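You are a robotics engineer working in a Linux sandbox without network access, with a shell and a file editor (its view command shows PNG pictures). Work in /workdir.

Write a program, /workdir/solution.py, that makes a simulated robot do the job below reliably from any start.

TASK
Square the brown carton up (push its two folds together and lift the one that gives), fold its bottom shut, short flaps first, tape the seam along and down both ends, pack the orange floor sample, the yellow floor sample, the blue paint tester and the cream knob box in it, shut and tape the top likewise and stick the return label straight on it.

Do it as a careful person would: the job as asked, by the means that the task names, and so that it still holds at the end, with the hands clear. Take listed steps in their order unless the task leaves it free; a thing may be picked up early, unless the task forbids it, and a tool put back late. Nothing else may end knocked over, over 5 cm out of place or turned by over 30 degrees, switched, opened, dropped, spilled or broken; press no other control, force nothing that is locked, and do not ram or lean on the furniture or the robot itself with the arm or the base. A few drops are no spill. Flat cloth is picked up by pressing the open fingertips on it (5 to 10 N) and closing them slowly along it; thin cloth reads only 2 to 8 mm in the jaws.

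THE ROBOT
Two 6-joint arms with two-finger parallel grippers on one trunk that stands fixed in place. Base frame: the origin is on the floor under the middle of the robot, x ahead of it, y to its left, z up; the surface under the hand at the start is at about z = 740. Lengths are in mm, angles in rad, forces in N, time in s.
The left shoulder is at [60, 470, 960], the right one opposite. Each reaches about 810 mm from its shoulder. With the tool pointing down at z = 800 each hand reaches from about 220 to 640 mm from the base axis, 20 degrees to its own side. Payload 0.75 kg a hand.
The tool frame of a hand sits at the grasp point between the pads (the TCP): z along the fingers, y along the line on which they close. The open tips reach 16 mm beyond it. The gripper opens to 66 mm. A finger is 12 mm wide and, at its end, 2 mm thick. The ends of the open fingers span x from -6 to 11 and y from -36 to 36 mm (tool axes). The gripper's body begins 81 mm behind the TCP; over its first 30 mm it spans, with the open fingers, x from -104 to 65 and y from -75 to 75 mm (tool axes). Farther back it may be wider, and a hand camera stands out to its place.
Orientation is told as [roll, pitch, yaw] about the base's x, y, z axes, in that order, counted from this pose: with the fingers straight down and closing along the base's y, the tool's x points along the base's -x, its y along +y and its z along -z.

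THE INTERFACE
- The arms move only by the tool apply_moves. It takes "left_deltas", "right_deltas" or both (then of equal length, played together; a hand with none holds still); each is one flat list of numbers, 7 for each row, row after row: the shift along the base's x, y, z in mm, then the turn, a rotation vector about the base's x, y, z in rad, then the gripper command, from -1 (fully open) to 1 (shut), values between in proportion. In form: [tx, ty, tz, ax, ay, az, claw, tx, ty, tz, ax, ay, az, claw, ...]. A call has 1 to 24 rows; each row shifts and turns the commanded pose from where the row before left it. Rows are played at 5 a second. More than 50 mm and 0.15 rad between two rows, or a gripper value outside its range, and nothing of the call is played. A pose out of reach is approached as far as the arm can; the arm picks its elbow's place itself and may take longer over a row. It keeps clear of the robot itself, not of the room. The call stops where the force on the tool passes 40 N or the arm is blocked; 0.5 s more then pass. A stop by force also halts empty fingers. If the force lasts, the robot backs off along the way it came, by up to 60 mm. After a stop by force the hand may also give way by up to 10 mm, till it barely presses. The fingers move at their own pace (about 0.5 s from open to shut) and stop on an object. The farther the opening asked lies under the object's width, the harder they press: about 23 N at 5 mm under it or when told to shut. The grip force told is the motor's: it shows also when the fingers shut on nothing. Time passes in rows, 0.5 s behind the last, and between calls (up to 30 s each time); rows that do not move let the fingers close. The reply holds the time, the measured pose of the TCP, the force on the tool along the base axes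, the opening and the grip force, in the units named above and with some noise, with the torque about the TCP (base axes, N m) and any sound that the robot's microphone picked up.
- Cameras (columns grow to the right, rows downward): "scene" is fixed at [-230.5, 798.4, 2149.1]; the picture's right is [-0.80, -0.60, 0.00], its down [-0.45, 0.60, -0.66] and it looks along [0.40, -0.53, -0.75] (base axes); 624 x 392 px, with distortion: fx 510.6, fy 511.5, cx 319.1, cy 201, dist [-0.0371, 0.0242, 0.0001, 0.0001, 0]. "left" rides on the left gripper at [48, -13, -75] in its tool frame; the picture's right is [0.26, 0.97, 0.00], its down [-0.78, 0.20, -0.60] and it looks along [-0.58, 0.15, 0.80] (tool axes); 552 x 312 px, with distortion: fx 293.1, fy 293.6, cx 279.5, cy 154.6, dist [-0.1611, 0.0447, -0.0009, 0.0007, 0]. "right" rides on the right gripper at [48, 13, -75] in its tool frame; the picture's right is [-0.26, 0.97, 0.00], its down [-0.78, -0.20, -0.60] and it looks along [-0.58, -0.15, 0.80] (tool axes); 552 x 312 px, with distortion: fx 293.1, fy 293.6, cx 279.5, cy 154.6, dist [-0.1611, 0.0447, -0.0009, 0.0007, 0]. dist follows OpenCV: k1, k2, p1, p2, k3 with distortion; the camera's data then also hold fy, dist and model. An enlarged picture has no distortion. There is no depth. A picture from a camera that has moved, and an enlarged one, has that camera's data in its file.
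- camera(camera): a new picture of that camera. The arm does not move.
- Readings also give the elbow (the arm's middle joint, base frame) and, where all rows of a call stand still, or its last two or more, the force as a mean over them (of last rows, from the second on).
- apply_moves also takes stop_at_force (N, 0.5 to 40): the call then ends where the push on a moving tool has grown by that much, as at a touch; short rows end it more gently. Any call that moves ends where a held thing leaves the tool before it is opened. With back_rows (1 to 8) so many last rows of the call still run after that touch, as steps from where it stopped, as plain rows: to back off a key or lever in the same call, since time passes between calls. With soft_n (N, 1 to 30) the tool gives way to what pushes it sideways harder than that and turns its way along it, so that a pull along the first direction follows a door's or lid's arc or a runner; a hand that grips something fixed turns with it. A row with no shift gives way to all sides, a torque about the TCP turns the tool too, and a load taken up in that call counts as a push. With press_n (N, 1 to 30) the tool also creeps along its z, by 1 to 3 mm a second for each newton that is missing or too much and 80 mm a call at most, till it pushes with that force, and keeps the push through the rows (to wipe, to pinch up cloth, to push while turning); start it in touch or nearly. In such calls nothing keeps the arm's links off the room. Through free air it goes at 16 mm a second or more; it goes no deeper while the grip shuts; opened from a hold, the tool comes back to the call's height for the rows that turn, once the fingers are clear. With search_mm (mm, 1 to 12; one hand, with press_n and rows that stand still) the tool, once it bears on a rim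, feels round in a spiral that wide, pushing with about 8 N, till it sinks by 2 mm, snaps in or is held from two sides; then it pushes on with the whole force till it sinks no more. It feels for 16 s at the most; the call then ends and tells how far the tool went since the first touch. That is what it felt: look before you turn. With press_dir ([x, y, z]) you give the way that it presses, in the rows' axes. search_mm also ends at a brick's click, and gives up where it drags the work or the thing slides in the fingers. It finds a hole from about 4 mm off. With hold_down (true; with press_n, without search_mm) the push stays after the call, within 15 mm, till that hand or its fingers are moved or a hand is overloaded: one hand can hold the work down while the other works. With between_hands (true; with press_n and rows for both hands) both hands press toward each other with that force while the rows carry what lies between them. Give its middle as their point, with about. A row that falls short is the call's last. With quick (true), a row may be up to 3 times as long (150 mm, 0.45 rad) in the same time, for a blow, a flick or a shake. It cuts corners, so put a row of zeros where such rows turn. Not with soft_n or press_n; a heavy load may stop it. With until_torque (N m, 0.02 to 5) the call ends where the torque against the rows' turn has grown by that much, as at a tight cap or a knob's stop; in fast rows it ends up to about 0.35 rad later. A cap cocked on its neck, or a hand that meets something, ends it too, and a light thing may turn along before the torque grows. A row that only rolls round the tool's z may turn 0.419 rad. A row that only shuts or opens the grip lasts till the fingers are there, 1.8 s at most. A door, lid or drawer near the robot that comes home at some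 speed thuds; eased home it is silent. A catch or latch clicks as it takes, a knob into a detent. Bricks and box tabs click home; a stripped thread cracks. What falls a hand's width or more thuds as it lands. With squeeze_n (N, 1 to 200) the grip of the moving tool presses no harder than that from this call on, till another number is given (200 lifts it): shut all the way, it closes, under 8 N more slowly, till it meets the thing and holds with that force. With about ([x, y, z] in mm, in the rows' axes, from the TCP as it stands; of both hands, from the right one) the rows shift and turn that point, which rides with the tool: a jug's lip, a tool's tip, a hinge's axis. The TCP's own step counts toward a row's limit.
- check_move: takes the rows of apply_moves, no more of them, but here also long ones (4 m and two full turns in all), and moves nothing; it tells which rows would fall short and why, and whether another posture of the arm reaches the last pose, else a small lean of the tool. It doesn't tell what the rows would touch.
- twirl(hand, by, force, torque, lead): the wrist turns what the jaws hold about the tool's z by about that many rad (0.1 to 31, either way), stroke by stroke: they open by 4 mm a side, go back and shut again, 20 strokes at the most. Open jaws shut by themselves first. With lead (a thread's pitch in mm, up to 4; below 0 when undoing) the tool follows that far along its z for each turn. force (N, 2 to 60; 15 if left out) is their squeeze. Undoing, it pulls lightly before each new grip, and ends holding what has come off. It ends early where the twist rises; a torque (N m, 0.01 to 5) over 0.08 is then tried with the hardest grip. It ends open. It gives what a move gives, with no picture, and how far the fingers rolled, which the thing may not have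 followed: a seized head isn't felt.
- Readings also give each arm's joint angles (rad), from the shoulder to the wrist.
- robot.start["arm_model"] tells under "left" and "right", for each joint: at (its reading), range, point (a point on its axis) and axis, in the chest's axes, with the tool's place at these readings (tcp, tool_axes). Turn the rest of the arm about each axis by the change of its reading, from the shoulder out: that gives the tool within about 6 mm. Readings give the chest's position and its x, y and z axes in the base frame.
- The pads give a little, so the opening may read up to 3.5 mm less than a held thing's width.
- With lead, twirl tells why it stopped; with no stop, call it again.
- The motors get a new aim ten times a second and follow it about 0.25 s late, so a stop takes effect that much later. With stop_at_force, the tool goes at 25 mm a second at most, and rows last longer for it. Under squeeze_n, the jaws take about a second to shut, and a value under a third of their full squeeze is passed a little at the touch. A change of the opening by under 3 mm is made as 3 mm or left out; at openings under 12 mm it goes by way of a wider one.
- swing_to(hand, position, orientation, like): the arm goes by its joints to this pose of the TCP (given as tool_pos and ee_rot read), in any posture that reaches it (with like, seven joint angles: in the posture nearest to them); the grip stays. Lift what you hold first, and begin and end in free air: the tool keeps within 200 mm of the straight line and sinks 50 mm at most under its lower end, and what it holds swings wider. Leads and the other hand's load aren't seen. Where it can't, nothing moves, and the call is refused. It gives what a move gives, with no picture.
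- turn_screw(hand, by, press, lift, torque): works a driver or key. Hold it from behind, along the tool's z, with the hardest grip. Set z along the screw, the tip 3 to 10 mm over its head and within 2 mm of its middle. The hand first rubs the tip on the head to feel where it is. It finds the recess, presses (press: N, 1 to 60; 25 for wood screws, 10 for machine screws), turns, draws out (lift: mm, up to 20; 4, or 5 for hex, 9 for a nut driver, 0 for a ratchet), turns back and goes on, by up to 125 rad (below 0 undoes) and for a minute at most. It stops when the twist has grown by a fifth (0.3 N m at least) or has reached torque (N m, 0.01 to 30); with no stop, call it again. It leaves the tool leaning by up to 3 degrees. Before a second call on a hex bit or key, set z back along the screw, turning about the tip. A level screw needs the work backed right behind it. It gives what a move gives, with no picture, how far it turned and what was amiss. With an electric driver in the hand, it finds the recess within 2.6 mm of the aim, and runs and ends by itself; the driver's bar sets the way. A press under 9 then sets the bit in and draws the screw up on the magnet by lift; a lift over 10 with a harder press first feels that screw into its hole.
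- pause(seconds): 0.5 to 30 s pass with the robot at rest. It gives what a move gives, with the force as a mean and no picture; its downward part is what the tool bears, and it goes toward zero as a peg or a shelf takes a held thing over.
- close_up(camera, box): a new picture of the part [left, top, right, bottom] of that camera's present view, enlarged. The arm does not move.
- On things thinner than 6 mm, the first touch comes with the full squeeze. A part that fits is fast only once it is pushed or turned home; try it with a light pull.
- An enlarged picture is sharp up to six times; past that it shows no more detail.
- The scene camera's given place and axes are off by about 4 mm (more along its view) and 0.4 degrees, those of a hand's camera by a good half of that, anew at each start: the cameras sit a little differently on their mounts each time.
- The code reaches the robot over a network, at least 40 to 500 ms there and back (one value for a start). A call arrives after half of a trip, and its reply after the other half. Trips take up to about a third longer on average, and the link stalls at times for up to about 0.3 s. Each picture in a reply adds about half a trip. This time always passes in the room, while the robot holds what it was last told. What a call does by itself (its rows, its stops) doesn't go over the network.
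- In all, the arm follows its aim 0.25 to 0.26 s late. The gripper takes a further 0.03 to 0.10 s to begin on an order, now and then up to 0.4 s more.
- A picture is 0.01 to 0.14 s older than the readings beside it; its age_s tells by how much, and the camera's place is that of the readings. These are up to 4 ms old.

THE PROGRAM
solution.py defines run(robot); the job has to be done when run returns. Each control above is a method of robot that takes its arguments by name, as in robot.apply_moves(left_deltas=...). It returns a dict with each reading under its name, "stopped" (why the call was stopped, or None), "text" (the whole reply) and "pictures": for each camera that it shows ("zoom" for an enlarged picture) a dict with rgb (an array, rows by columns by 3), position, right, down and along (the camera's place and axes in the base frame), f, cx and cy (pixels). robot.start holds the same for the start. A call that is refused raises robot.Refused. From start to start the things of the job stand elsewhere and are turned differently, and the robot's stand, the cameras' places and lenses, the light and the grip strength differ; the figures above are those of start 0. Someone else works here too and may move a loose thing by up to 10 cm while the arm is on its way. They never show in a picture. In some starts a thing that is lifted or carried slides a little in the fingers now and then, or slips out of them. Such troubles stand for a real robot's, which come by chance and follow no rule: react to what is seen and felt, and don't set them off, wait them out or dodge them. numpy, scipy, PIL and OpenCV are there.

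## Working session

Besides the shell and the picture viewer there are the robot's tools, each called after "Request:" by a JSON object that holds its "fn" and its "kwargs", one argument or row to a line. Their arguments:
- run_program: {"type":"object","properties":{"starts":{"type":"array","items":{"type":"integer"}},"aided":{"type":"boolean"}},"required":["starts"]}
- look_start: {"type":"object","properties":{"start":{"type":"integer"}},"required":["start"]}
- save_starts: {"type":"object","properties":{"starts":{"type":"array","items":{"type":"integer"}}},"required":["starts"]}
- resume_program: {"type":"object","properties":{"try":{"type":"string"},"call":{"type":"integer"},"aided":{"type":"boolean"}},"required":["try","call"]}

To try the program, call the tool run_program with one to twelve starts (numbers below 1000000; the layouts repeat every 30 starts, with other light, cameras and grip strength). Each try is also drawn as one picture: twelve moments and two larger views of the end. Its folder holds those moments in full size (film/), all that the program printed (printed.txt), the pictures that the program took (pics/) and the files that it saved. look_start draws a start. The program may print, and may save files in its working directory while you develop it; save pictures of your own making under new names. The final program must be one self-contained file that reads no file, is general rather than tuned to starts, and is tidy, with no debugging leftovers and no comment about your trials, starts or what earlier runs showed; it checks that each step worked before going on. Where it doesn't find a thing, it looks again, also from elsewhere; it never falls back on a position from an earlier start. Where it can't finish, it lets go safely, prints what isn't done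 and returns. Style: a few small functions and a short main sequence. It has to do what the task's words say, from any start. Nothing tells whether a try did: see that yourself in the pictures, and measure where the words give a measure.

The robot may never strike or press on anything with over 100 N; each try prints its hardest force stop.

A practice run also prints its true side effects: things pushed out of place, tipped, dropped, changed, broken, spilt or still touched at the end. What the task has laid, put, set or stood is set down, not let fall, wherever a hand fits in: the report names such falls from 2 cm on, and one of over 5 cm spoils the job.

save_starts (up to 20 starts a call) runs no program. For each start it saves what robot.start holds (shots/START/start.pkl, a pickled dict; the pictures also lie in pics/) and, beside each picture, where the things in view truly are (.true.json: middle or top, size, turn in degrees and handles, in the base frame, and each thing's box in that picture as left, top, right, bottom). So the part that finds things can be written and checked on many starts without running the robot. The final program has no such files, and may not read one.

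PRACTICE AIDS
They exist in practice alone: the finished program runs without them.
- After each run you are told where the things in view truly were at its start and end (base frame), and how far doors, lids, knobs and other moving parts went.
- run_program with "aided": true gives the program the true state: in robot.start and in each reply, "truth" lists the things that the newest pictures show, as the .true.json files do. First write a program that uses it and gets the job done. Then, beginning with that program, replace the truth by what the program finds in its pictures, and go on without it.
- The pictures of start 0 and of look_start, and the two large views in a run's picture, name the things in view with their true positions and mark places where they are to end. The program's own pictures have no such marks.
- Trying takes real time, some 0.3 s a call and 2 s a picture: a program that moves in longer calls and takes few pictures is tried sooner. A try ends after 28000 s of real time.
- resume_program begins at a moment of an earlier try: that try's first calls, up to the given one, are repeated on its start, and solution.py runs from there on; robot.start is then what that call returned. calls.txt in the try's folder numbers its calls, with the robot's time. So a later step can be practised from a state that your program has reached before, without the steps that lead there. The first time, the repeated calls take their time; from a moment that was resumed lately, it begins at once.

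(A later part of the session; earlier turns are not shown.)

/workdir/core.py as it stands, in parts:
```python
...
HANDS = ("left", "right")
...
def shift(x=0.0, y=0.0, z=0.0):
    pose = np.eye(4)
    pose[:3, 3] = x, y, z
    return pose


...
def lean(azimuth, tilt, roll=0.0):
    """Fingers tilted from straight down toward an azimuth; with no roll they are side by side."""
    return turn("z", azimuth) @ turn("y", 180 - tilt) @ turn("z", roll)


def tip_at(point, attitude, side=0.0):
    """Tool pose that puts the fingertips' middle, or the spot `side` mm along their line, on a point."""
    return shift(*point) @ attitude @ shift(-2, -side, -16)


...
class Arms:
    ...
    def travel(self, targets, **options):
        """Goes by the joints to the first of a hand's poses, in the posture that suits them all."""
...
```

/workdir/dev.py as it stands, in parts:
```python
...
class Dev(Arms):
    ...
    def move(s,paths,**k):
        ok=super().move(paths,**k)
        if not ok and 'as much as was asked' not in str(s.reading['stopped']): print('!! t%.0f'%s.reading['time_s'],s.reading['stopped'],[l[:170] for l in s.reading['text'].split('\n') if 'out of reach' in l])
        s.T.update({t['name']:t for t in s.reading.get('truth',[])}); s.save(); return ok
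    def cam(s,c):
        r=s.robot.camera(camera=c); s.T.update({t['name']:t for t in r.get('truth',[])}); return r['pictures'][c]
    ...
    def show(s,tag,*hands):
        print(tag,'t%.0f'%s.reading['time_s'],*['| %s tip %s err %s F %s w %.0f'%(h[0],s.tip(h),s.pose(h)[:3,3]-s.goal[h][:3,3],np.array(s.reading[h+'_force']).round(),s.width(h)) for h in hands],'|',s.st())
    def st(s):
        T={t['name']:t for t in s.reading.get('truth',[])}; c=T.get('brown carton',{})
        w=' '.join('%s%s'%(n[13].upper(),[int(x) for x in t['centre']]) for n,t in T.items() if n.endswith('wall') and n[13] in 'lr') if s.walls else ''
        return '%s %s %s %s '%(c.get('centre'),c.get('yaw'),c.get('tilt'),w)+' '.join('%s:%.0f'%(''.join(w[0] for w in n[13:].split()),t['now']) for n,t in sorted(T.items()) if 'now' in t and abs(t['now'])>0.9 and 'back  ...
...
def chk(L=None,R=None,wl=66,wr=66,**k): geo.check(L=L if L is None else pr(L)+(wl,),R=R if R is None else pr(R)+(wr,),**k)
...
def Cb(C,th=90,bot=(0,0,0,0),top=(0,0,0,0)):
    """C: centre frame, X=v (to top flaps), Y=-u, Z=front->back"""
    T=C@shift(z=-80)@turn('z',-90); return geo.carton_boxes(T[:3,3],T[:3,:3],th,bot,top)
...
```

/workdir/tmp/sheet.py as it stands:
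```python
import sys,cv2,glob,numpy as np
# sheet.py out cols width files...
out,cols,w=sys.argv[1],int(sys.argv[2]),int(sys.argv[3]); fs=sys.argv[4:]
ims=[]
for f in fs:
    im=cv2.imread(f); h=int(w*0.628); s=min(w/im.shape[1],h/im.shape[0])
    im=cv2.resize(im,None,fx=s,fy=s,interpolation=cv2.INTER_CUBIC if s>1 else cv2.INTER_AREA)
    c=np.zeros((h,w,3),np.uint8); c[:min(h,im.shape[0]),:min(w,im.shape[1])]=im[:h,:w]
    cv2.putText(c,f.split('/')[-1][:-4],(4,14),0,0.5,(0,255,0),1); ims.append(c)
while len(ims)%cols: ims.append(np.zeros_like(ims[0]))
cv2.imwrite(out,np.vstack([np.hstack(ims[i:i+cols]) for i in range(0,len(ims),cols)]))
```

```bash
cd /workdir; ls
```

```text
__pycache__
core.py
dev.py
geo.py
lib.py
pics
runs
shots
solution.py
start0
tmp
```

```bash
cd /workdir; cat core.py; cat dev.py; cat solution.py
```

```text
import numpy as np
from scipy.spatial.transform import Rotation

HANDS = ("left", "right")
TABLE = 740.0
OPEN = 66.0


# ---------------------------------------------------------------- poses (4 x 4, mm and degrees)

def shift(x=0.0, y=0.0, z=0.0):
    pose = np.eye(4)
    pose[:3, 3] = x, y, z
    return pose


def turn(axis, degrees):
    i, j = {"x": (1, 2), "y": (2, 0), "z": (0, 1)}[axis]
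    c, s = np.cos(np.radians(degrees)), np.sin(np.radians(degrees))
    pose = np.eye(4)
    pose[i, i], pose[i, j], pose[j, i], pose[j, j] = c, -s, s, c
    return pose


def pose_of(position, rotation):
    pose = shift(*position)
    pose[:3, :3] = rotation
    return pose


def inverse(pose):
    return pose_of(-pose[:3, :3].T @ pose[:3, 3], pose[:3, :3].T)


def apply(pose, points):
    return np.asarray(points, float) @ pose[:3, :3].T + pose[:3, 3]


def step_between(a, b):
    """Shift and rotation vector, in the base's axes, that lead from pose a to pose b."""
    return np.r_[b[:3, 3] - a[:3, 3], Rotation.from_matrix(b[:3, :3] @ a[:3, :3].T).as_rotvec()]


def stepped(pose, step):
    return pose_of(pose[:3, 3] + step[:3], Rotation.from_rotvec(step[3:]).as_matrix() @ pose[:3, :3])


def lean(azimuth, tilt, roll=0.0):
    """Fingers tilted from straight down toward an azimuth; with no roll they are side by side."""
    return turn("z", azimuth) @ turn("y", 180 - tilt) @ turn("z", roll)


def tip_at(point, attitude, side=0.0):
    """Tool pose that puts the fingertips' middle, or the spot `side` mm along their line, on a point."""
    return shift(*point) @ attitude @ shift(-2, -side, -16)


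# ---------------------------------------------------------------- kinematics

SHOULDER = {"left": np.array([60, 470, 960.0]), "right": np.array([60, -470, 960.0])}
UPPER_ARM, FOREARM, WRIST, CRANK = 305.85, 300.0, 199.8, 11.22
JOINT_LOW = np.array([-168, -98, 8, -168, -99, -167])
JOINT_HIGH = np.array([168, 64, 172, 168, 120, 167])
FRICTION_LAG = np.array([0.17, 0.55, 0.4, 0.2, 0.22, 0.2])
STIFFNESS = np.array([78, 250, 240, 30, 85, 20]) * 1000


def links(hand, q):
    """Poses of the elbow, the wrist and the tool at these joint angles."""
    upper = shift(*SHOULDER[hand]) @ turn("z", q[0]) @ turn("y", q[1] + CRANK)
    elbow = upper @ shift(z=UPPER_ARM) @ turn("y", q[2] - CRANK)
    wrist = elbow @ shift(z=FOREARM) @ turn("z", q[3]) @ turn("y", q[4]) @ turn("z", q[5])
    return elbow, wrist, wrist @ shift(z=WRIST)


def postures(hand, pose):
    """Both wrist postures that give a tool pose; a stretched arm where it is out of reach."""
    w = apply(pose, [0, 0, -WRIST]) - SHOULDER[hand]
    d = min(np.linalg.norm(w), UPPER_ARM + FOREARM - 1e-6)
    bend = 180 - np.degrees(np.arccos((UPPER_ARM**2 + FOREARM**2 - d * d) / (2 * UPPER_ARM * FOREARM)))
    rise = np.arccos((UPPER_ARM**2 + d * d - FOREARM**2) / (2 * UPPER_ARM * d))
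    q0, q1 = np.degrees([np.arctan2(w[1], w[0]), np.arctan2(np.hypot(w[0], w[1]), w[2]) - rise])
    m = (turn("z", q0) @ turn("y", q1 + bend)).T @ pose
    q3, q4, q5 = np.degrees([np.arctan2(m[1, 2], m[0, 2]), np.arccos(np.clip(m[2, 2], -1, 1)),
                             np.arctan2(m[2, 1], -m[2, 0])])
    arm = [q0, q1 - CRANK, bend + CRANK]
    return np.array([arm + [q3, q4, q5], arm + [q3 % 360 - 180, -q4, q5 % 360 - 180]])


def nearest_posture(hand, pose, near):
    return min(postures(hand, pose), key=lambda q: np.abs((q - near + 180) % 360 - 180).sum())


def deflection(hand, q, force, point):
    """Degrees by which the joints' aims must lead for a point of the tool to exert a force."""
    spots = np.array([apply(links(hand, q + np.degrees(1e-4) * way)[2], point) for way in np.eye(7, 6)])
    return np.degrees((spots[:6] - spots[6]) @ force / 1e-4 / STIFFNESS)


def joint_room(q):
    """Degrees to the nearest joint limit; a nearly straight elbow counts as one."""
    return min((q - JOINT_LOW).min(), (JOINT_HIGH - q).min(), q[2] - CRANK - 12)


def path_room(hand, q, poses):
    """The least joint room along a path that is begun in the posture q."""
    room = np.inf
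    for pose in poses:
        q = q + (nearest_posture(hand, pose, q) - q + 180) % 360 - 180
        room = min(room, joint_room(q))
    return room


# ---------------------------------------------------------------- moving the arms

class Trouble(Exception):
    """A step did not work."""


class Arms:
    """Plays paths on the soft arms, leading each joint by its friction lag."""

    def __init__(self, robot):
        self.robot, self.reading = robot, robot.start
        self.goal = {h: self.pose(h) for h in HANDS}
        self.command = dict(self.goal)
        self.lead = {h: np.zeros(6) for h in HANDS}
        self.opening = {h: OPEN for h in HANDS}
        self.force = {h: np.zeros(3) for h in HANDS}
        self.contact = {h: np.array([2, 0, 16.0]) for h in HANDS}
        self.load = {h: (0.0, np.zeros(3)) for h in HANDS}

    def pose(self, hand):
        rotation = Rotation.from_euler("xyz", self.reading[hand + "_ee_rot"]).as_matrix()
        return pose_of(self.reading[hand + "_tool_pos"], rotation) @ turn("y", 180)

    def joints(self, hand):
        q = np.degrees(self.reading[hand + "_joint angles"])[[0, 1, 3, 4, 5, 6]]
        return q * [-1, 1, 1, -1, 1, -1] if hand == "left" else q

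    def width(self, hand):
        return self.reading[hand + "_gripper_width"]

    def tip(self, hand, side=0.0):
        return apply(self.pose(hand), [2, side, 16])

    def _rows(self, hand, poses, forces):
        q = nearest_posture(hand, self.goal[hand], self.joints(hand))
        rows = []
        for pose, force in zip(poses, forces):
            q_next = nearest_posture(hand, pose, q)
            self.lead[hand] = np.clip(self.lead[hand] + 4 * (q_next - q), -FRICTION_LAG, FRICTION_LAG)
            q = q_next
            weight, middle = self.load[hand]
            extra = deflection(hand, q, force, self.contact[hand]) + deflection(hand, q, [0, 0, weight], middle)
            command = links(hand, q + self.lead[hand] + extra)[2]
            rows += [*step_between(self.command[hand], command), 1 - 2 * self.opening[hand] / OPEN]
            self.command[hand], self.goal[hand], self.force[hand] = command, pose, force
        return [float(v) for v in rows]

    def move(self, paths, step=30.0, free=True, wait=0, push=None, **options):
        """Takes each hand through its poses; `free` says that they end touching nothing firm, and
        `push` gives for a hand the force that it exerts at each pose, or at all of them."""
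        forces = {h: np.broadcast_to((push or {}).get(h, self.force[h]), (len(paths[h]), 3)) for h in paths}
        poses, pushes = {h: [self.goal[h]] for h in paths}, {h: [self.force[h]] for h in paths}
        for i, targets in enumerate(zip(*paths.values())):
            steps = {h: step_between(poses[h][-1], t) for h, t in zip(paths, targets)}
            n = 1 + int(max(max(np.linalg.norm(s[:3]) / step, np.linalg.norm(s[3:]) / 0.11,
                                np.linalg.norm(forces[h][i] - pushes[h][-1]) / 2.5) for h, s in steps.items()))
            for h in paths:
                poses[h] += [stepped(poses[h][-1], steps[h] * (k + 1) / n) for k in range(n)]
                pushes[h] += list(np.linspace(pushes[h][-1], forces[h][i], n + 1)[1:])
        for h in paths:
            poses[h], pushes[h] = (rows[h][1:] + rows[h][-1:] * wait for rows in (poses, pushes))
        for k in range(0, len(poses[h]), 24):
            deltas = {h + "_deltas": self._rows(h, poses[h][k:k + 24], pushes[h][k:k + 24]) for h in paths}
            self.reading = self.robot.apply_moves(**deltas, **options)
            if self.reading["stopped"] or "out of reach" in self.reading["text"]:
                for h in paths:
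                    self.goal[h] = self.command[h] = self.pose(h)
                    self.lead[h], self.force[h] = np.zeros(6), np.zeros(3)
                return False
        if free:
            for h in paths:
                self.command[h] = stepped(self.command[h], step_between(self.goal[h], self.pose(h)))
        return True

    def go(self, hand, *poses, push=None, **options):
        return self.move({hand: list(poses)}, push=None if push is None else {hand: push}, **options)

    def settle(self, hand, pose, step=30.0, within=1.5):
        """Goes to a pose in free air and corrects until the reading agrees."""
        for _ in range(3):
            self.go(hand, pose, step=step)
            if np.linalg.norm(self.pose(hand)[:3, 3] - pose[:3, 3]) < within:
                break
            self.goal[hand] = self.pose(hand)

    def grip(self, hand, opening, **options):
        self.opening[hand] = opening
        self.go(hand, self.goal[hand], wait=3, free=False, **options)

    def joint_path(self, hand, end):
        """Poses on the way to a posture by the joints, never lower than the straight line."""
        start = nearest_posture(hand, self.goal[hand], self.joints(hand))
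        heights = self.goal[hand][2, 3], links(hand, end)[2][2, 3]
        path = []
        for share in np.linspace(0, 1, 13)[1:]:
            way = links(hand, start + share * (end - start))[2]
            way[2, 3] = max(way[2, 3], np.interp(share, (0, 1), heights))
            path.append(way)
        return path

    def swing(self, hand, q):
        pose = links(hand, q)[2]
        like = np.radians(q * [-1, 1, 1, -1, 1, -1] if hand == "left" else q)
        self.reading = self.robot.swing_to(
            hand=hand, position=pose[:3, 3].tolist(), like=np.insert(like, 2, 0).tolist(),
            orientation=Rotation.from_matrix((pose @ turn("y", 180))[:3, :3]).as_euler("xyz").tolist())
        self.goal[hand], self.command[hand], self.lead[hand] = pose, self.pose(hand), np.zeros(6)

    def travel(self, targets, **options):
        """Goes by the joints to the first of a hand's poses, in the posture that suits them all."""
        paths = {}
        for h, poses in targets.items():
            now = self.joints(h)
            end = max(postures(h, poses[0]), key=lambda q: min(path_room(h, q, poses), 15) - np.abs(q - now).sum() / 100)
            if end[4] * now[4] < 0:
                self.swing(h, end)
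            paths[h] = self.joint_path(h, end)
        return self.move(paths, **options)
"""development helpers round core.py"""
import pickle,os,glob,sys
from core import *
import core, lib, geo
np.set_printoptions(precision=1,suppress=True,linewidth=200)
def pr(T): return (T[:3,3],T[:3,:3])
class Dev(Arms):
    walls=False
    def __init__(s,robot):
        super().__init__(robot); s.log=[]; s.logf='/workdir/tmp/devlog/%s.pkl'%os.path.basename(os.getcwd()); s.T={}; s.mem={}
        if s.reading['time_s']>0.5:
            here=np.r_[s.reading['left_tool_pos'],s.reading['right_tool_pos']]; best=None
            for f in glob.glob('/workdir/tmp/devlog/*.pkl'):
                for t,p,st in pickle.load(open(f,'rb')):
                    d=np.abs(p-here).max()+abs(t-s.reading['time_s'])
                    if best is None or d<=best[0]: best=(d,st)
            if best and best[0]<3: s.restore(pickle.loads(best[1]))
            else: print('NO RESUME MATCH',best and best[0])
    def restore(s,st):
        s.goal,s.command,s.lead,s.opening,s.mem=st[:5]
        if len(st)>5: s.force,s.contact,s.load=st[5:8]
    def save(s):
        s.log.append((s.reading['time_s'],np.r_[s.reading['left_tool_pos'],s.reading['right_tool_pos']],pickle.dumps((s.goal,s.command,s.lead,s.opening,s.mem,s.force,s.contact,s.load))))
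        pickle.dump(s.log,open(s.logf,'wb'))
    def move(s,paths,**k):
        ok=super().move(paths,**k)
        if not ok and 'as much as was asked' not in str(s.reading['stopped']): print('!! t%.0f'%s.reading['time_s'],s.reading['stopped'],[l[:170] for l in s.reading['text'].split('\n') if 'out of reach' in l])
        s.T.update({t['name']:t for t in s.reading.get('truth',[])}); s.save(); return ok
    def cam(s,c):
        r=s.robot.camera(camera=c); s.T.update({t['name']:t for t in r.get('truth',[])}); return r['pictures'][c]
    def zoom(s,c,P,w):
        pic=s.cam(c); u,v=lib.project(pic,P)[0]; H,W=pic['rgb'].shape[:2]; hh=w*H/W; u=np.clip(u,w,W-w); v=np.clip(v,hh,H-hh)
        return s.robot.close_up(camera=c,box=[int(x) for x in(u-w,v-hh,u+w,v+hh)])['pictures']['zoom']
    def show(s,tag,*hands):
        print(tag,'t%.0f'%s.reading['time_s'],*['| %s tip %s err %s F %s w %.0f'%(h[0],s.tip(h),s.pose(h)[:3,3]-s.goal[h][:3,3],np.array(s.reading[h+'_force']).round(),s.width(h)) for h in hands],'|',s.st())
    def st(s):
        T={t['name']:t for t in s.reading.get('truth',[])}; c=T.get('brown carton',{})
        w=' '.join('%s%s'%(n[13].upper(),[int(x) for x in t['centre']]) for n,t in T.items() if n.endswith('wall') and n[13] in 'lr') if s.walls else ''
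        return '%s %s %s %s '%(c.get('centre'),c.get('yaw'),c.get('tilt'),w)+' '.join('%s:%.0f'%(''.join(w[0] for w in n[13:].split()),t['now']) for n,t in sorted(T.items()) if 'now' in t and abs(t['now'])>0.9 and 'back wall' not in n)
    def flat(s):
        c=s.T['brown carton']; return shift(*c['centre'][:2],TABLE)@turn('z',c['yaw']+90)
def chk(L=None,R=None,wl=66,wr=66,**k): geo.check(L=L if L is None else pr(L)+(wl,),R=R if R is None else pr(R)+(wr,),**k)
def cb(F,th=2,bot=(0,0,0,0),top=(0,0,0,0)):
    T=F@shift(z=3)@turn('z',-90); return geo.carton_boxes(T[:3,3],T[:3,:3],th,bot,top)
def gunb(x,y,yaw):
    c=np.array([x,y,769.]); R=turn('z',yaw)[:3,:3]; return {'handle':geo.box([-153,-28,-20],[-35,-6,29],c,R),'roll':geo.box([-30,-45,-29],[70,59,29],c,R)}

def Cb(C,th=90,bot=(0,0,0,0),top=(0,0,0,0)):
    """C: centre frame, X=v (to top flaps), Y=-u, Z=front->back"""
    T=C@shift(z=-80)@turn('z',-90); return geo.carton_boxes(T[:3,3],T[:3,:3],th,bot,top)
def truthC(T):
    """centre frame from truth of walls"""
    return {n[13:]:(t['centre'],t.get('now')) for n,t in T.items() if n.startswith('brown carton')}
import sys
sys.path.insert(0,'/workdir')
from dev import *
SG={'left':1,'right':-1}
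def run(robot):
    a=Dev(robot); a.walls=True; G={h:a.goal[h] for h in HANDS}
    for d,st in(((-15,0,0),3),((0,0,0),3),((0,0,-20),10),((0,0,15),40),((0,0,15),40),((0,0,-20),3),((0,0,-10),0.5)):
        a.move({h:[shift(*d)@G[h]] for h in HANDS},step=st,free=False); a.show(d,*HANDS)
    a.zoom('left',a.tip('left',33),60); a.zoom('right',a.tip('right',-33),60)
```

```bash
cd /workdir; cat tmp/v.sh; ls runs/042_start20 runs/042_start20/pics; cat runs/042_start20/printed.txt; cat geo.py; cat lib.py | head -80
```

```text
#!/bin/bash
# v.sh run cols width pattern...  -> tmp/a.png
d=$(ls -d /workdir/runs/$1*); c=$2; w=$3; shift 3; f=""
for p in "$@"; do f="$f $(ls $d/$p)"; done
python3 /workdir/tmp/sheet.py /workdir/tmp/a.png $c $w $f
runs/042_start20:
calls.txt
film
film.png
pics
printed.txt
solution.py

runs/042_start20/pics:
092_left.json
092_left.png
093_zoom.json
093_zoom.png
094_right.json
094_right.png
095_zoom.json
095_zoom.png
(-15, 0, 0) t120 | l tip [449.2 184.7 838.7] err [5.1 4.6 0.8] F [ 6.  7. -5.] w 66 | r tip [448.8 -49.7 836. ] err [ 4.7 -3.6 -1.9] F [ 5. -6. -5.] w 66 | [468.0, 66.0, 742.0] -91.0 0 R[468, -43, 824] L[470, 181, 824] bbf:-36 lbf:-3 lw:92 rbf:-4 rw:92
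(0, 0, 0) t122 | l tip [461.3 185.2 839. ] err [2.1 5.1 1. ] F [-6. 10.  2.] w 66 | r tip [461.9 -49.2 838.6] err [ 2.9 -3.2  0.6] F [ -5. -13.   3.] w 66 | [468.0, 66.0, 742.0] -91.0 0 R[467, -42, 824] L[469, 182, 824] bbf:-36 lbf:-3 lw:92 rbf:-4 rw:92
(0, 0, -20) t123 | l tip [462.4 184.6 819.9] err [3.3 4.5 1.9] F [-4.  9.  2.] w 66 | r tip [463.  -49.7 820. ] err [ 3.9 -3.6  2. ] F [ -3. -13.   3.] w 66 | [468.0, 67.0, 742.0] -91.0 0 L[470, 182, 824] R[467, -42, 824] lbf:-3 lw:92 rbf:-4 rw:92
(0, 0, 15) t124 | l tip [464.5 185.  854.1] err [5.3 4.9 1.1] F [ 4.  6. -5.] w 66 | r tip [462.6 -49.4 849.6] err [ 3.6 -3.4 -3.4] F [ 5. -4. -5.] w 66 | [468.0, 66.0, 742.0] -90.0 0 R[467, -43, 824] L[468, 181, 824] bbf:-36 lbf:-3 lw:92 rbf:-4 rw:92
(0, 0, 15) t125 | l tip [463.8 185.  854.3] err [4.7 4.9 1.3] F [ 6.  6. -6.] w 66 | r tip [462.1 -49.5 850. ] err [ 3.1 -3.5 -2.9] F [ 4. -4. -4.] w 66 | [468.0, 66.0, 742.0] -90.0 0 R[467, -43, 824] L[468, 181, 824] bbf:-36 lbf:-3 lw:92 rbf:-4 rw:92
(0, 0, -20) t128 | l tip [462.2 185.3 820.2] err [3.1 5.2 2.2] F [-4. 11.  3.] w 66 | r tip [463.2 -49.3 819.7] err [ 4.2 -3.3  1.7] F [ -4. -12.   3.] w 66 | [468.0, 67.0, 742.0] -90.0 0 L[469, 182, 824] R[467, -41, 824] lbf:-3 lw:92 rbf:-4 rw:92
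(0, 0, -10) t133 | l tip [462.7 184.6 828.3] err [3.6 4.5 0.3] F [ 4.  7. -6.] w 66 | r tip [461.6 -50.1 824.2] err [ 2.5 -4.  -3.7] F [ 4. -4. -6.] w 66 | [467.0, 67.0, 742.0] -90.0 0 R[467, -42, 824] L[468, 182, 824] lbf:-3 lw:92 rbf:-4 rw:92
from lib import *
def box(lo,hi,p=np.zeros(3),R=np.eye(3)):
    lo,hi=np.minimum(lo,hi).astype(float),np.maximum(lo,hi).astype(float); return (np.array(p)+R@(lo+hi)/2,R,(hi-lo)/2)
def hand_boxes(h,p,R,w=66):
    B={}; s=-13 if h=='left' else 13
    for k in(1,-1):
        for i,(z0,z1) in enumerate(((16,8),(8,-4),(-4,-20),(-20,-38),(-38,-55),(-55,-81))):
            a=min((16-(z0+z1)/2)/71,1)
            B['f%+d_%d'%(k,i)]=box([-4-18*a,k*w/2,z0],[8+19*a,k*(w/2+2+26*a),z1],p,R)
    B['rail']=box([-35,-75,-105],[25,75,-81],p,R); B['body']=box([-35,-35,-215],[35,35,-105],p,R)
    B['d405']=box([-108,-22,-140],[-62,22,-83],p,R); B['brk']=box([-70,-22,-140],[-30,22,-115],p,R); B['cam']=box([35,s-14,-92],[65,s+14,-62],p,R)
    return B
def link(a,b,r):
    d=b-a; return ((a+b)/2,frame(d,y=np.cross(d,[0.01,0.02,1])),np.array([r,r,np.linalg.norm(d)/2]))
def arm_boxes(h,p,R,w=66):
    B=hand_boxes(h,p,R,w); q=ik(h,p,R)[0][0]; _,_,e,wr=fk(h,q,True)
    B['fore']=link(e,wr,28); B['upper']=link(SH[h],e,35); return B
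def carton_boxes(p,R,th=90,bot=(0,0,0,0),top=(0,0,0,0)):
    """frame: origin middle of front wall's inner face, x=u, y=v (toward top), z into the carton; flaps: front,right,back,left"""
    t=np.radians(th); e=np.array([np.cos(t),0,np.sin(t)]); A=np.array([-110.,0,0]); C=-A; B={}
    for n,a,b,k in zip(('front','right','back','left'),(A,C,C+160*e,A+160*e),(C,C+160*e,A+160*e,A),range(4)):
        L=np.linalg.norm(b-a); x=(b-a)/L; W=R@np.column_stack([x,[0,1,0],np.cross(x,[0,1,0])]); o=p+R@(a+b)/2; hv=50.5 if k%2==0 else 47
        B[n]=box([-L/2,-hv,-3],[L/2,hv,0],o,W)
        for s,nm,an in((-1,'b',bot),(1,'t',top)):
            B[n+'_'+nm]=box([-L/2+3,0,-3],[L/2-3,80*s,0],o+W@[0,s*hv,0],W@Rx(s*np.radians(an[k])))
    return B
def gap(a,b):
    """separating-axis lower bound of the distance of two boxes"""
    ax=np.vstack([a[1].T,b[1].T,np.cross(a[1].T[:,None],b[1].T[None]).reshape(-1,3),(b[0]-a[0])[None]]); n=np.linalg.norm(ax,axis=1); ax=ax[n>1e-6]/n[n>1e-6,None]
    return (np.abs(ax@(b[0]-a[0]))-np.abs(ax@a[1])@a[2]-np.abs(ax@b[1])@b[2]).max()
def near(A,B,lim=15,skip=()):
    out=[(round(gap(a,b)),i,j) for i,a in A.items() for j,b in B.items() if np.linalg.norm(a[0]-b[0])<np.linalg.norm(a[2])+np.linalg.norm(b[2])+lim and not any(s in i+':'+j for s in skip)]
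    return sorted(o for o in out if o[0]<lim)[:3]
ROOM={'table':box([250,-700,700],[900,700,740]),'platform':box([-200,-700,500],[175,700,822])}
def check(L=None,R=None,things={},tag='',lim=15,skip=('_0:','_1:')):
    S={}; txt=tag
    for h,t in(('left',L),('right',R)):
        if t is None: continue
        S[h]=arm_boxes(h,*t); txt+=' %s %s %s'%(h[0],reach(h,*t[:2]),near(S[h],{**ROOM,**things},lim,skip))
    if len(S)==2: txt+=' LR %s'%near(S['left'],S['right'],30)
    print(txt)
import numpy as np, cv2
from scipy.spatial.transform import Rotation as Rot
R0=np.diag([-1.,1,-1])
np.set_printoptions(precision=1,suppress=True,linewidth=200)
def unit(v):
    v=np.array(v,float); return v/np.linalg.norm(v)
def rot(v): return Rot.from_rotvec(np.array(v,float)).as_matrix()
def rvec(R): return Rot.from_matrix(R).as_rotvec()
def rpy(r,p,y): return Rot.from_euler('xyz',[r,p,y],degrees=True).as_matrix()@R0
def frame(z,y=None,x=None):
    z=unit(z)
    if y is not None:
        y=np.array(y,float); y=unit(y-z*(y@z)); x=np.cross(y,z)
    else:
        x=np.array(x,float); x=unit(x-z*(x@z)); y=np.cross(z,x)
    return np.column_stack([x,y,z])
class Bot:
    def __init__(s,robot):
        s.robot=robot; s.r=robot.start; s.cmd={}; s.grip={}
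        for h in('left','right'):
            s.cmd[h]=s.pose(h); s.grip[h]=-1.0 if s.r[h+'_gripper_width']>60 else 1.0
    def pose(s,h):
        return np.array(s.r[h+'_tool_pos'],float), Rot.from_euler('xyz',s.r[h+'_ee_rot']).as_matrix()@R0
    def show(s,tag=''):
        for h in('left','right'):
            p,R=s.pose(h); cp,cR=s.cmd[h]
            print(tag,h[0],'t%.0f'%s.r['time_s'],p,'err',p-cp,np.degrees(rvec(R@cR.T)),'F',s.r[h+'_force'],'w',s.r[h+'_gripper_width'],s.r['stopped'] or '')
    def go(s,left=None,right=None,step=45,ang=0.14,grip={},hold=0,**kw):
        T={h:t for h,t in(('left',left),('right',right)) if t is not None}
        n=1
        for h,(p,R) in T.items():
            cp,cR=s.cmd[h]
            n=max(n,int(np.ceil(np.linalg.norm(np.array(p)-cp)/step)),int(np.ceil(np.linalg.norm(rvec(R@cR.T))/ang)))
        s.grip.update(grip)
        rows={h:[list((np.array(p)-s.cmd[h][0])/n)+list(rvec(R@s.cmd[h][1].T)/n)+[s.grip[h]]]*n+[[0]*6+[s.grip[h]]]*hold for h,(p,R) in T.items()}
        for i in range(0,n+hold,24):
            s.r=s.robot.apply_moves(**{h+'_deltas':[float(x) for r in rows[h][i:i+24] for x in r] for h in T},**kw)
            if s.r['stopped']: break
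        for h,(p,R) in T.items(): s.cmd[h]=(np.array(p,float),R) if not s.r['stopped'] else s.pose(h)
        return s.r
    def swing(s,h,p,R,like=None):
        kw={} if like is None else {'like':like}
        s.r=s.robot.swing_to(hand=h,position=[float(x) for x in p],orientation=[float(x) for x in Rot.from_matrix(R@R0).as_euler('xyz')],**kw)
        s.cmd[h]=(np.array(p,float),R)
    def cam(s,c): 
        r=s.robot.camera(camera=c); s.truth={t['name']:t for t in r.get('truth',[])}
        return r['pictures'][c]
    def zoom(s,c,box): return s.robot.close_up(camera=c,box=[int(x) for x in box])['pictures']['zoom']
def project(pic,P):
    P=np.atleast_2d(np.array(P,float))-pic['position']
    z=P@pic['along']; x=P@pic['right']/z; y=P@pic['down']/z
    if 'dist' in pic:
        k1,k2,p1,p2,k3=pic['dist']; r2=x*x+y*y; k=1+k1*r2+k2*r2*r2+k3*r2**3
        x,y=x*k+2*p1*x*y+p2*(r2+2*x*x),y*k+p1*(r2+2*y*y)+2*p2*x*y
    return np.column_stack([pic['f']*x+pic['cx'],pic.get('fy',pic['f'])*y+pic['cy']])

CAM={'left':(np.array([48,-13,-75.]),np.array([[0.26,0.97,0],[-0.78,0.20,-0.60],[-0.58,0.15,0.80]]).T),
     'right':(np.array([48,13,-75.]),np.array([[-0.26,0.97,0],[-0.78,-0.20,-0.60],[-0.58,-0.15,0.80]]).T)}
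def aim(h,target,dist,R,up=0.2):
    """TCP pose with orientation R that puts target in the upper middle of the picture at dist."""
    c,A=CAM[h]; d=R@unit(A[:,2]-up*A[:,1])
    return np.array(target,float)-d*dist-R@c,R
def zoom_at(b,c,P,w):
    pic=b.cam(c); u,v=project(pic,P)[0]; H,W=pic['rgb'].shape[:2]; hh=w*H/W
    u=np.clip(u,w,W-w); v=np.clip(v,hh,H-hh)
    return b.zoom(c,[u-w,v-hh,u+w,v+hh])

SH={'left':np.array([60,470,960.]),'right':np.array([60,-470,960.])}
UP,OFF,FORE,HAND=305.85,0.1959,300.,199.8
LO=np.array([-2.96,-1.73,0.12,-2.96,-1.75,-2.96]); HI=np.array([2.96,1.135,3.02,2.96,2.11,2.96])
def Rz(a): return rot([0,0,a])
def Ry(a): return rot([0,a,0])
def Rx(a): return rot([a,0,0])
def q6(h,q7):
    q=np.array(q7,float)[[0,1,3,4,5,6]]
    return q*([-1,1,1,-1,1,-1] if h=='left' else 1)
def q7(h,q):
    q=np.array(q)*([-1,1,1,-1,1,-1] if h=='left' else 1)
    return [float(x) for x in np.insert(q,2,0)]
def fk(h,q,all=False):
```

View /workdir/start0/pics/000_scene.png

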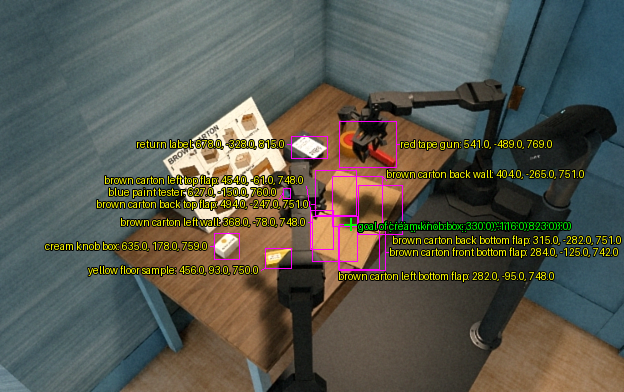

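```bash
cd /workdir; tmp/v.sh 042 2 700 'pics/*.png'
```

```text
(no output)
```

View /workdir/tmp/a.png

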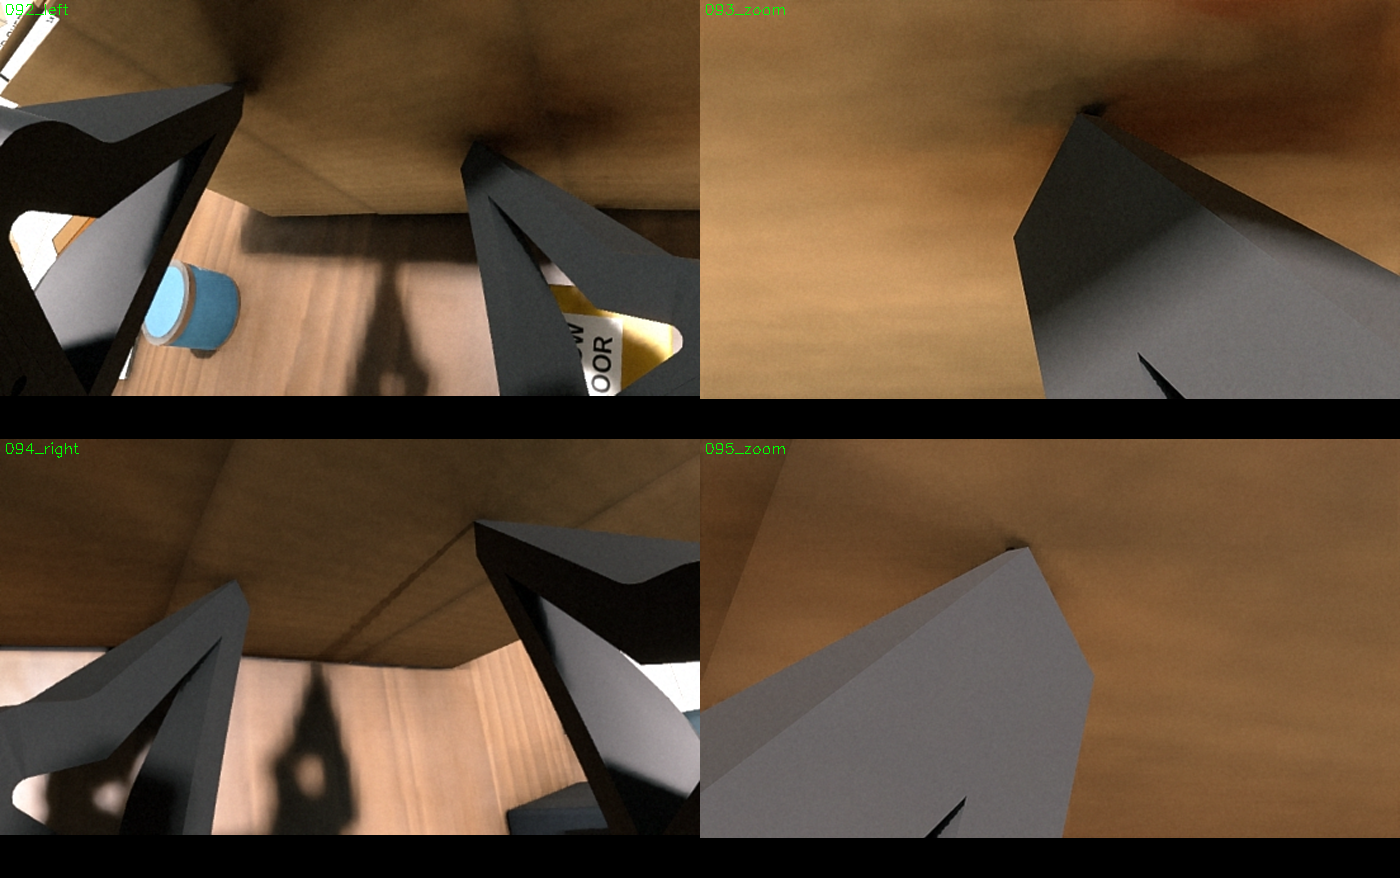

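```bash
cd /workdir; cat runs/035_start20/solution.py; tail -5 runs/034_start20/calls.txt | cut -c1-200; cat > solution.py <<'E'
import sys
sys.path.insert(0,'/workdir')
from dev import *
SG={'left':1,'right':-1}
def run(robot):
    a=Dev(robot); a.walls=True; a.cam('scene'); print(a.st())
    C=shift(469,64,823)
    def P(h,y,z=66,x=0): return C@tip_at([x,SG[h]*y,z],lean(-SG[h]*90,65))
    a.move({h:[shift(z=60)@a.goal[h]] for h in HANDS})
    for h in HANDS: a.opening[h]=0
    a.travel({h:[P(h,160,130),P(h,113)] for h in HANDS})
    a.move({h:[P(h,135),P(h,122)] for h in HANDS}); a.show('near',*HANDS)
    a.move({h:[P(h,113)] for h in HANDS},step=4,free=False); a.show('touch',*HANDS)
    for f in (6,12,18):
        a.move({h:[P(h,113)] for h in HANDS},push={h:[0,-SG[h]*f,0] for h in HANDS},free=False); a.show('push %d'%f,*HANDS)
        a.move({h:[P(h,113,x=-20)] for h in HANDS},step=5,free=False); a.show('back',*HANDS)
        a.move({h:[P(h,113)] for h in HANDS},step=5,free=False); a.show('fwd',*HANDS)
    a.move({h:[P(h,113,z=96)] for h in HANDS},step=5,free=False); a.show('up',*HANDS)
    a.cam('scene')
E
python3 - <<'E'
import sys; sys.path.insert(0,'/workdir')
from dev import *
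SG={'left':1,'right':-1}
C=shift(469,64,823)
def P(h,y,z=66,x=0): return C@tip_at([x,SG[h]*y,z],lean(-SG[h]*90,65))
for y,z in((160,130),(113,66),(113,96)): chk(L=P('left',y,z),R=P('right',y,z),wl=0,wr=0,things=Cb(C,90,(0,0,-36,0)))
E
```

```text
import sys
sys.path.insert(0,'/workdir')
from dev import *
SG={'left':1,'right':-1}
def run(robot):
    a=Dev(robot)
    def Cs(s): return shift(469*(1-s)+410*s,67*(1-s)-20*s,823+s*47+45*np.sin(np.pi*s)**0.6)@turn('y',90*s)
    H=lambda h,C,d=0: C@tip_at([-10,SG[h]*(113+d),22],turn('y',-45)@lean(-90*SG[h],55))
    a.opening={'left':66,'right':66}
    a.go('left',shift(y=20,z=100)@a.goal['left']); a.go('right',shift(y=-100,z=40)@a.goal['right'])
    S=np.linspace(0,1,13)
    a.travel({h:[shift(z=110)@H(h,Cs(0),70)]+[H(h,Cs(s)) for s in S] for h in HANDS}); print(a.joints('left'),a.joints('right'))
    a.move({h:[H(h,Cs(0),50),H(h,Cs(0),12)] for h in HANDS}); a.move({h:[H(h,Cs(0),8)] for h in HANDS}); a.show('near',*HANDS)
    P={h:[0,-8*SG[h],0] for h in HANDS}
    a.move({h:[H(h,Cs(0),0)] for h in HANDS},step=3,free=False); a.move({h:[H(h,Cs(0),0)] for h in HANDS},push=P,free=False); a.show('squeeze',*HANDS)
    for part in (S[1:3],S[3:8],S[8:]):
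        a.move({h:[H(h,Cs(s)) for s in part] for h in HANDS},step=12,free=False); a.show(part[-1],*HANDS)
    a.move({h:[shift(z=-4)@H(h,Cs(1))] for h in HANDS},step=2,free=False); a.show('down',*HANDS)
    a.move({h:[shift(z=-4)@H(h,Cs(1))] for h in HANDS},push={h:[0,0,0] for h in HANDS},free=False)
    a.move({h:[H(h,Cs(1),50)] for h in HANDS},step=10); a.show('free',*HANDS); a.cam('scene')
57 114.3 s camera
58 114.4 s close_up
59 118.1 s apply_moves
60 118.1 s camera
61 118.2 s close_up
 l d=421 q=[ -7.  22. 103. -73.  71. 120.] [] r d=455 q=[  24.   27.   94.   78.   58. -112.] [] LR []
 l d=421 q=[-14.  30. 103. -80.  64. 128.] [(14, 'f+1_2', 'left'), (14, 'f-1_2', 'left')] r d=468 q=[  29.   37.   90.   85.   53. -119.] [(14, 'f+1_2', 'right'), (14, 'f-1_2', 'right')] LR []
 l d=424 q=[-14.  27. 102. -78.  64. 123.] [] r d=470 q=[  29.   34.   89.   82.   53. -114.] [] LR []
```

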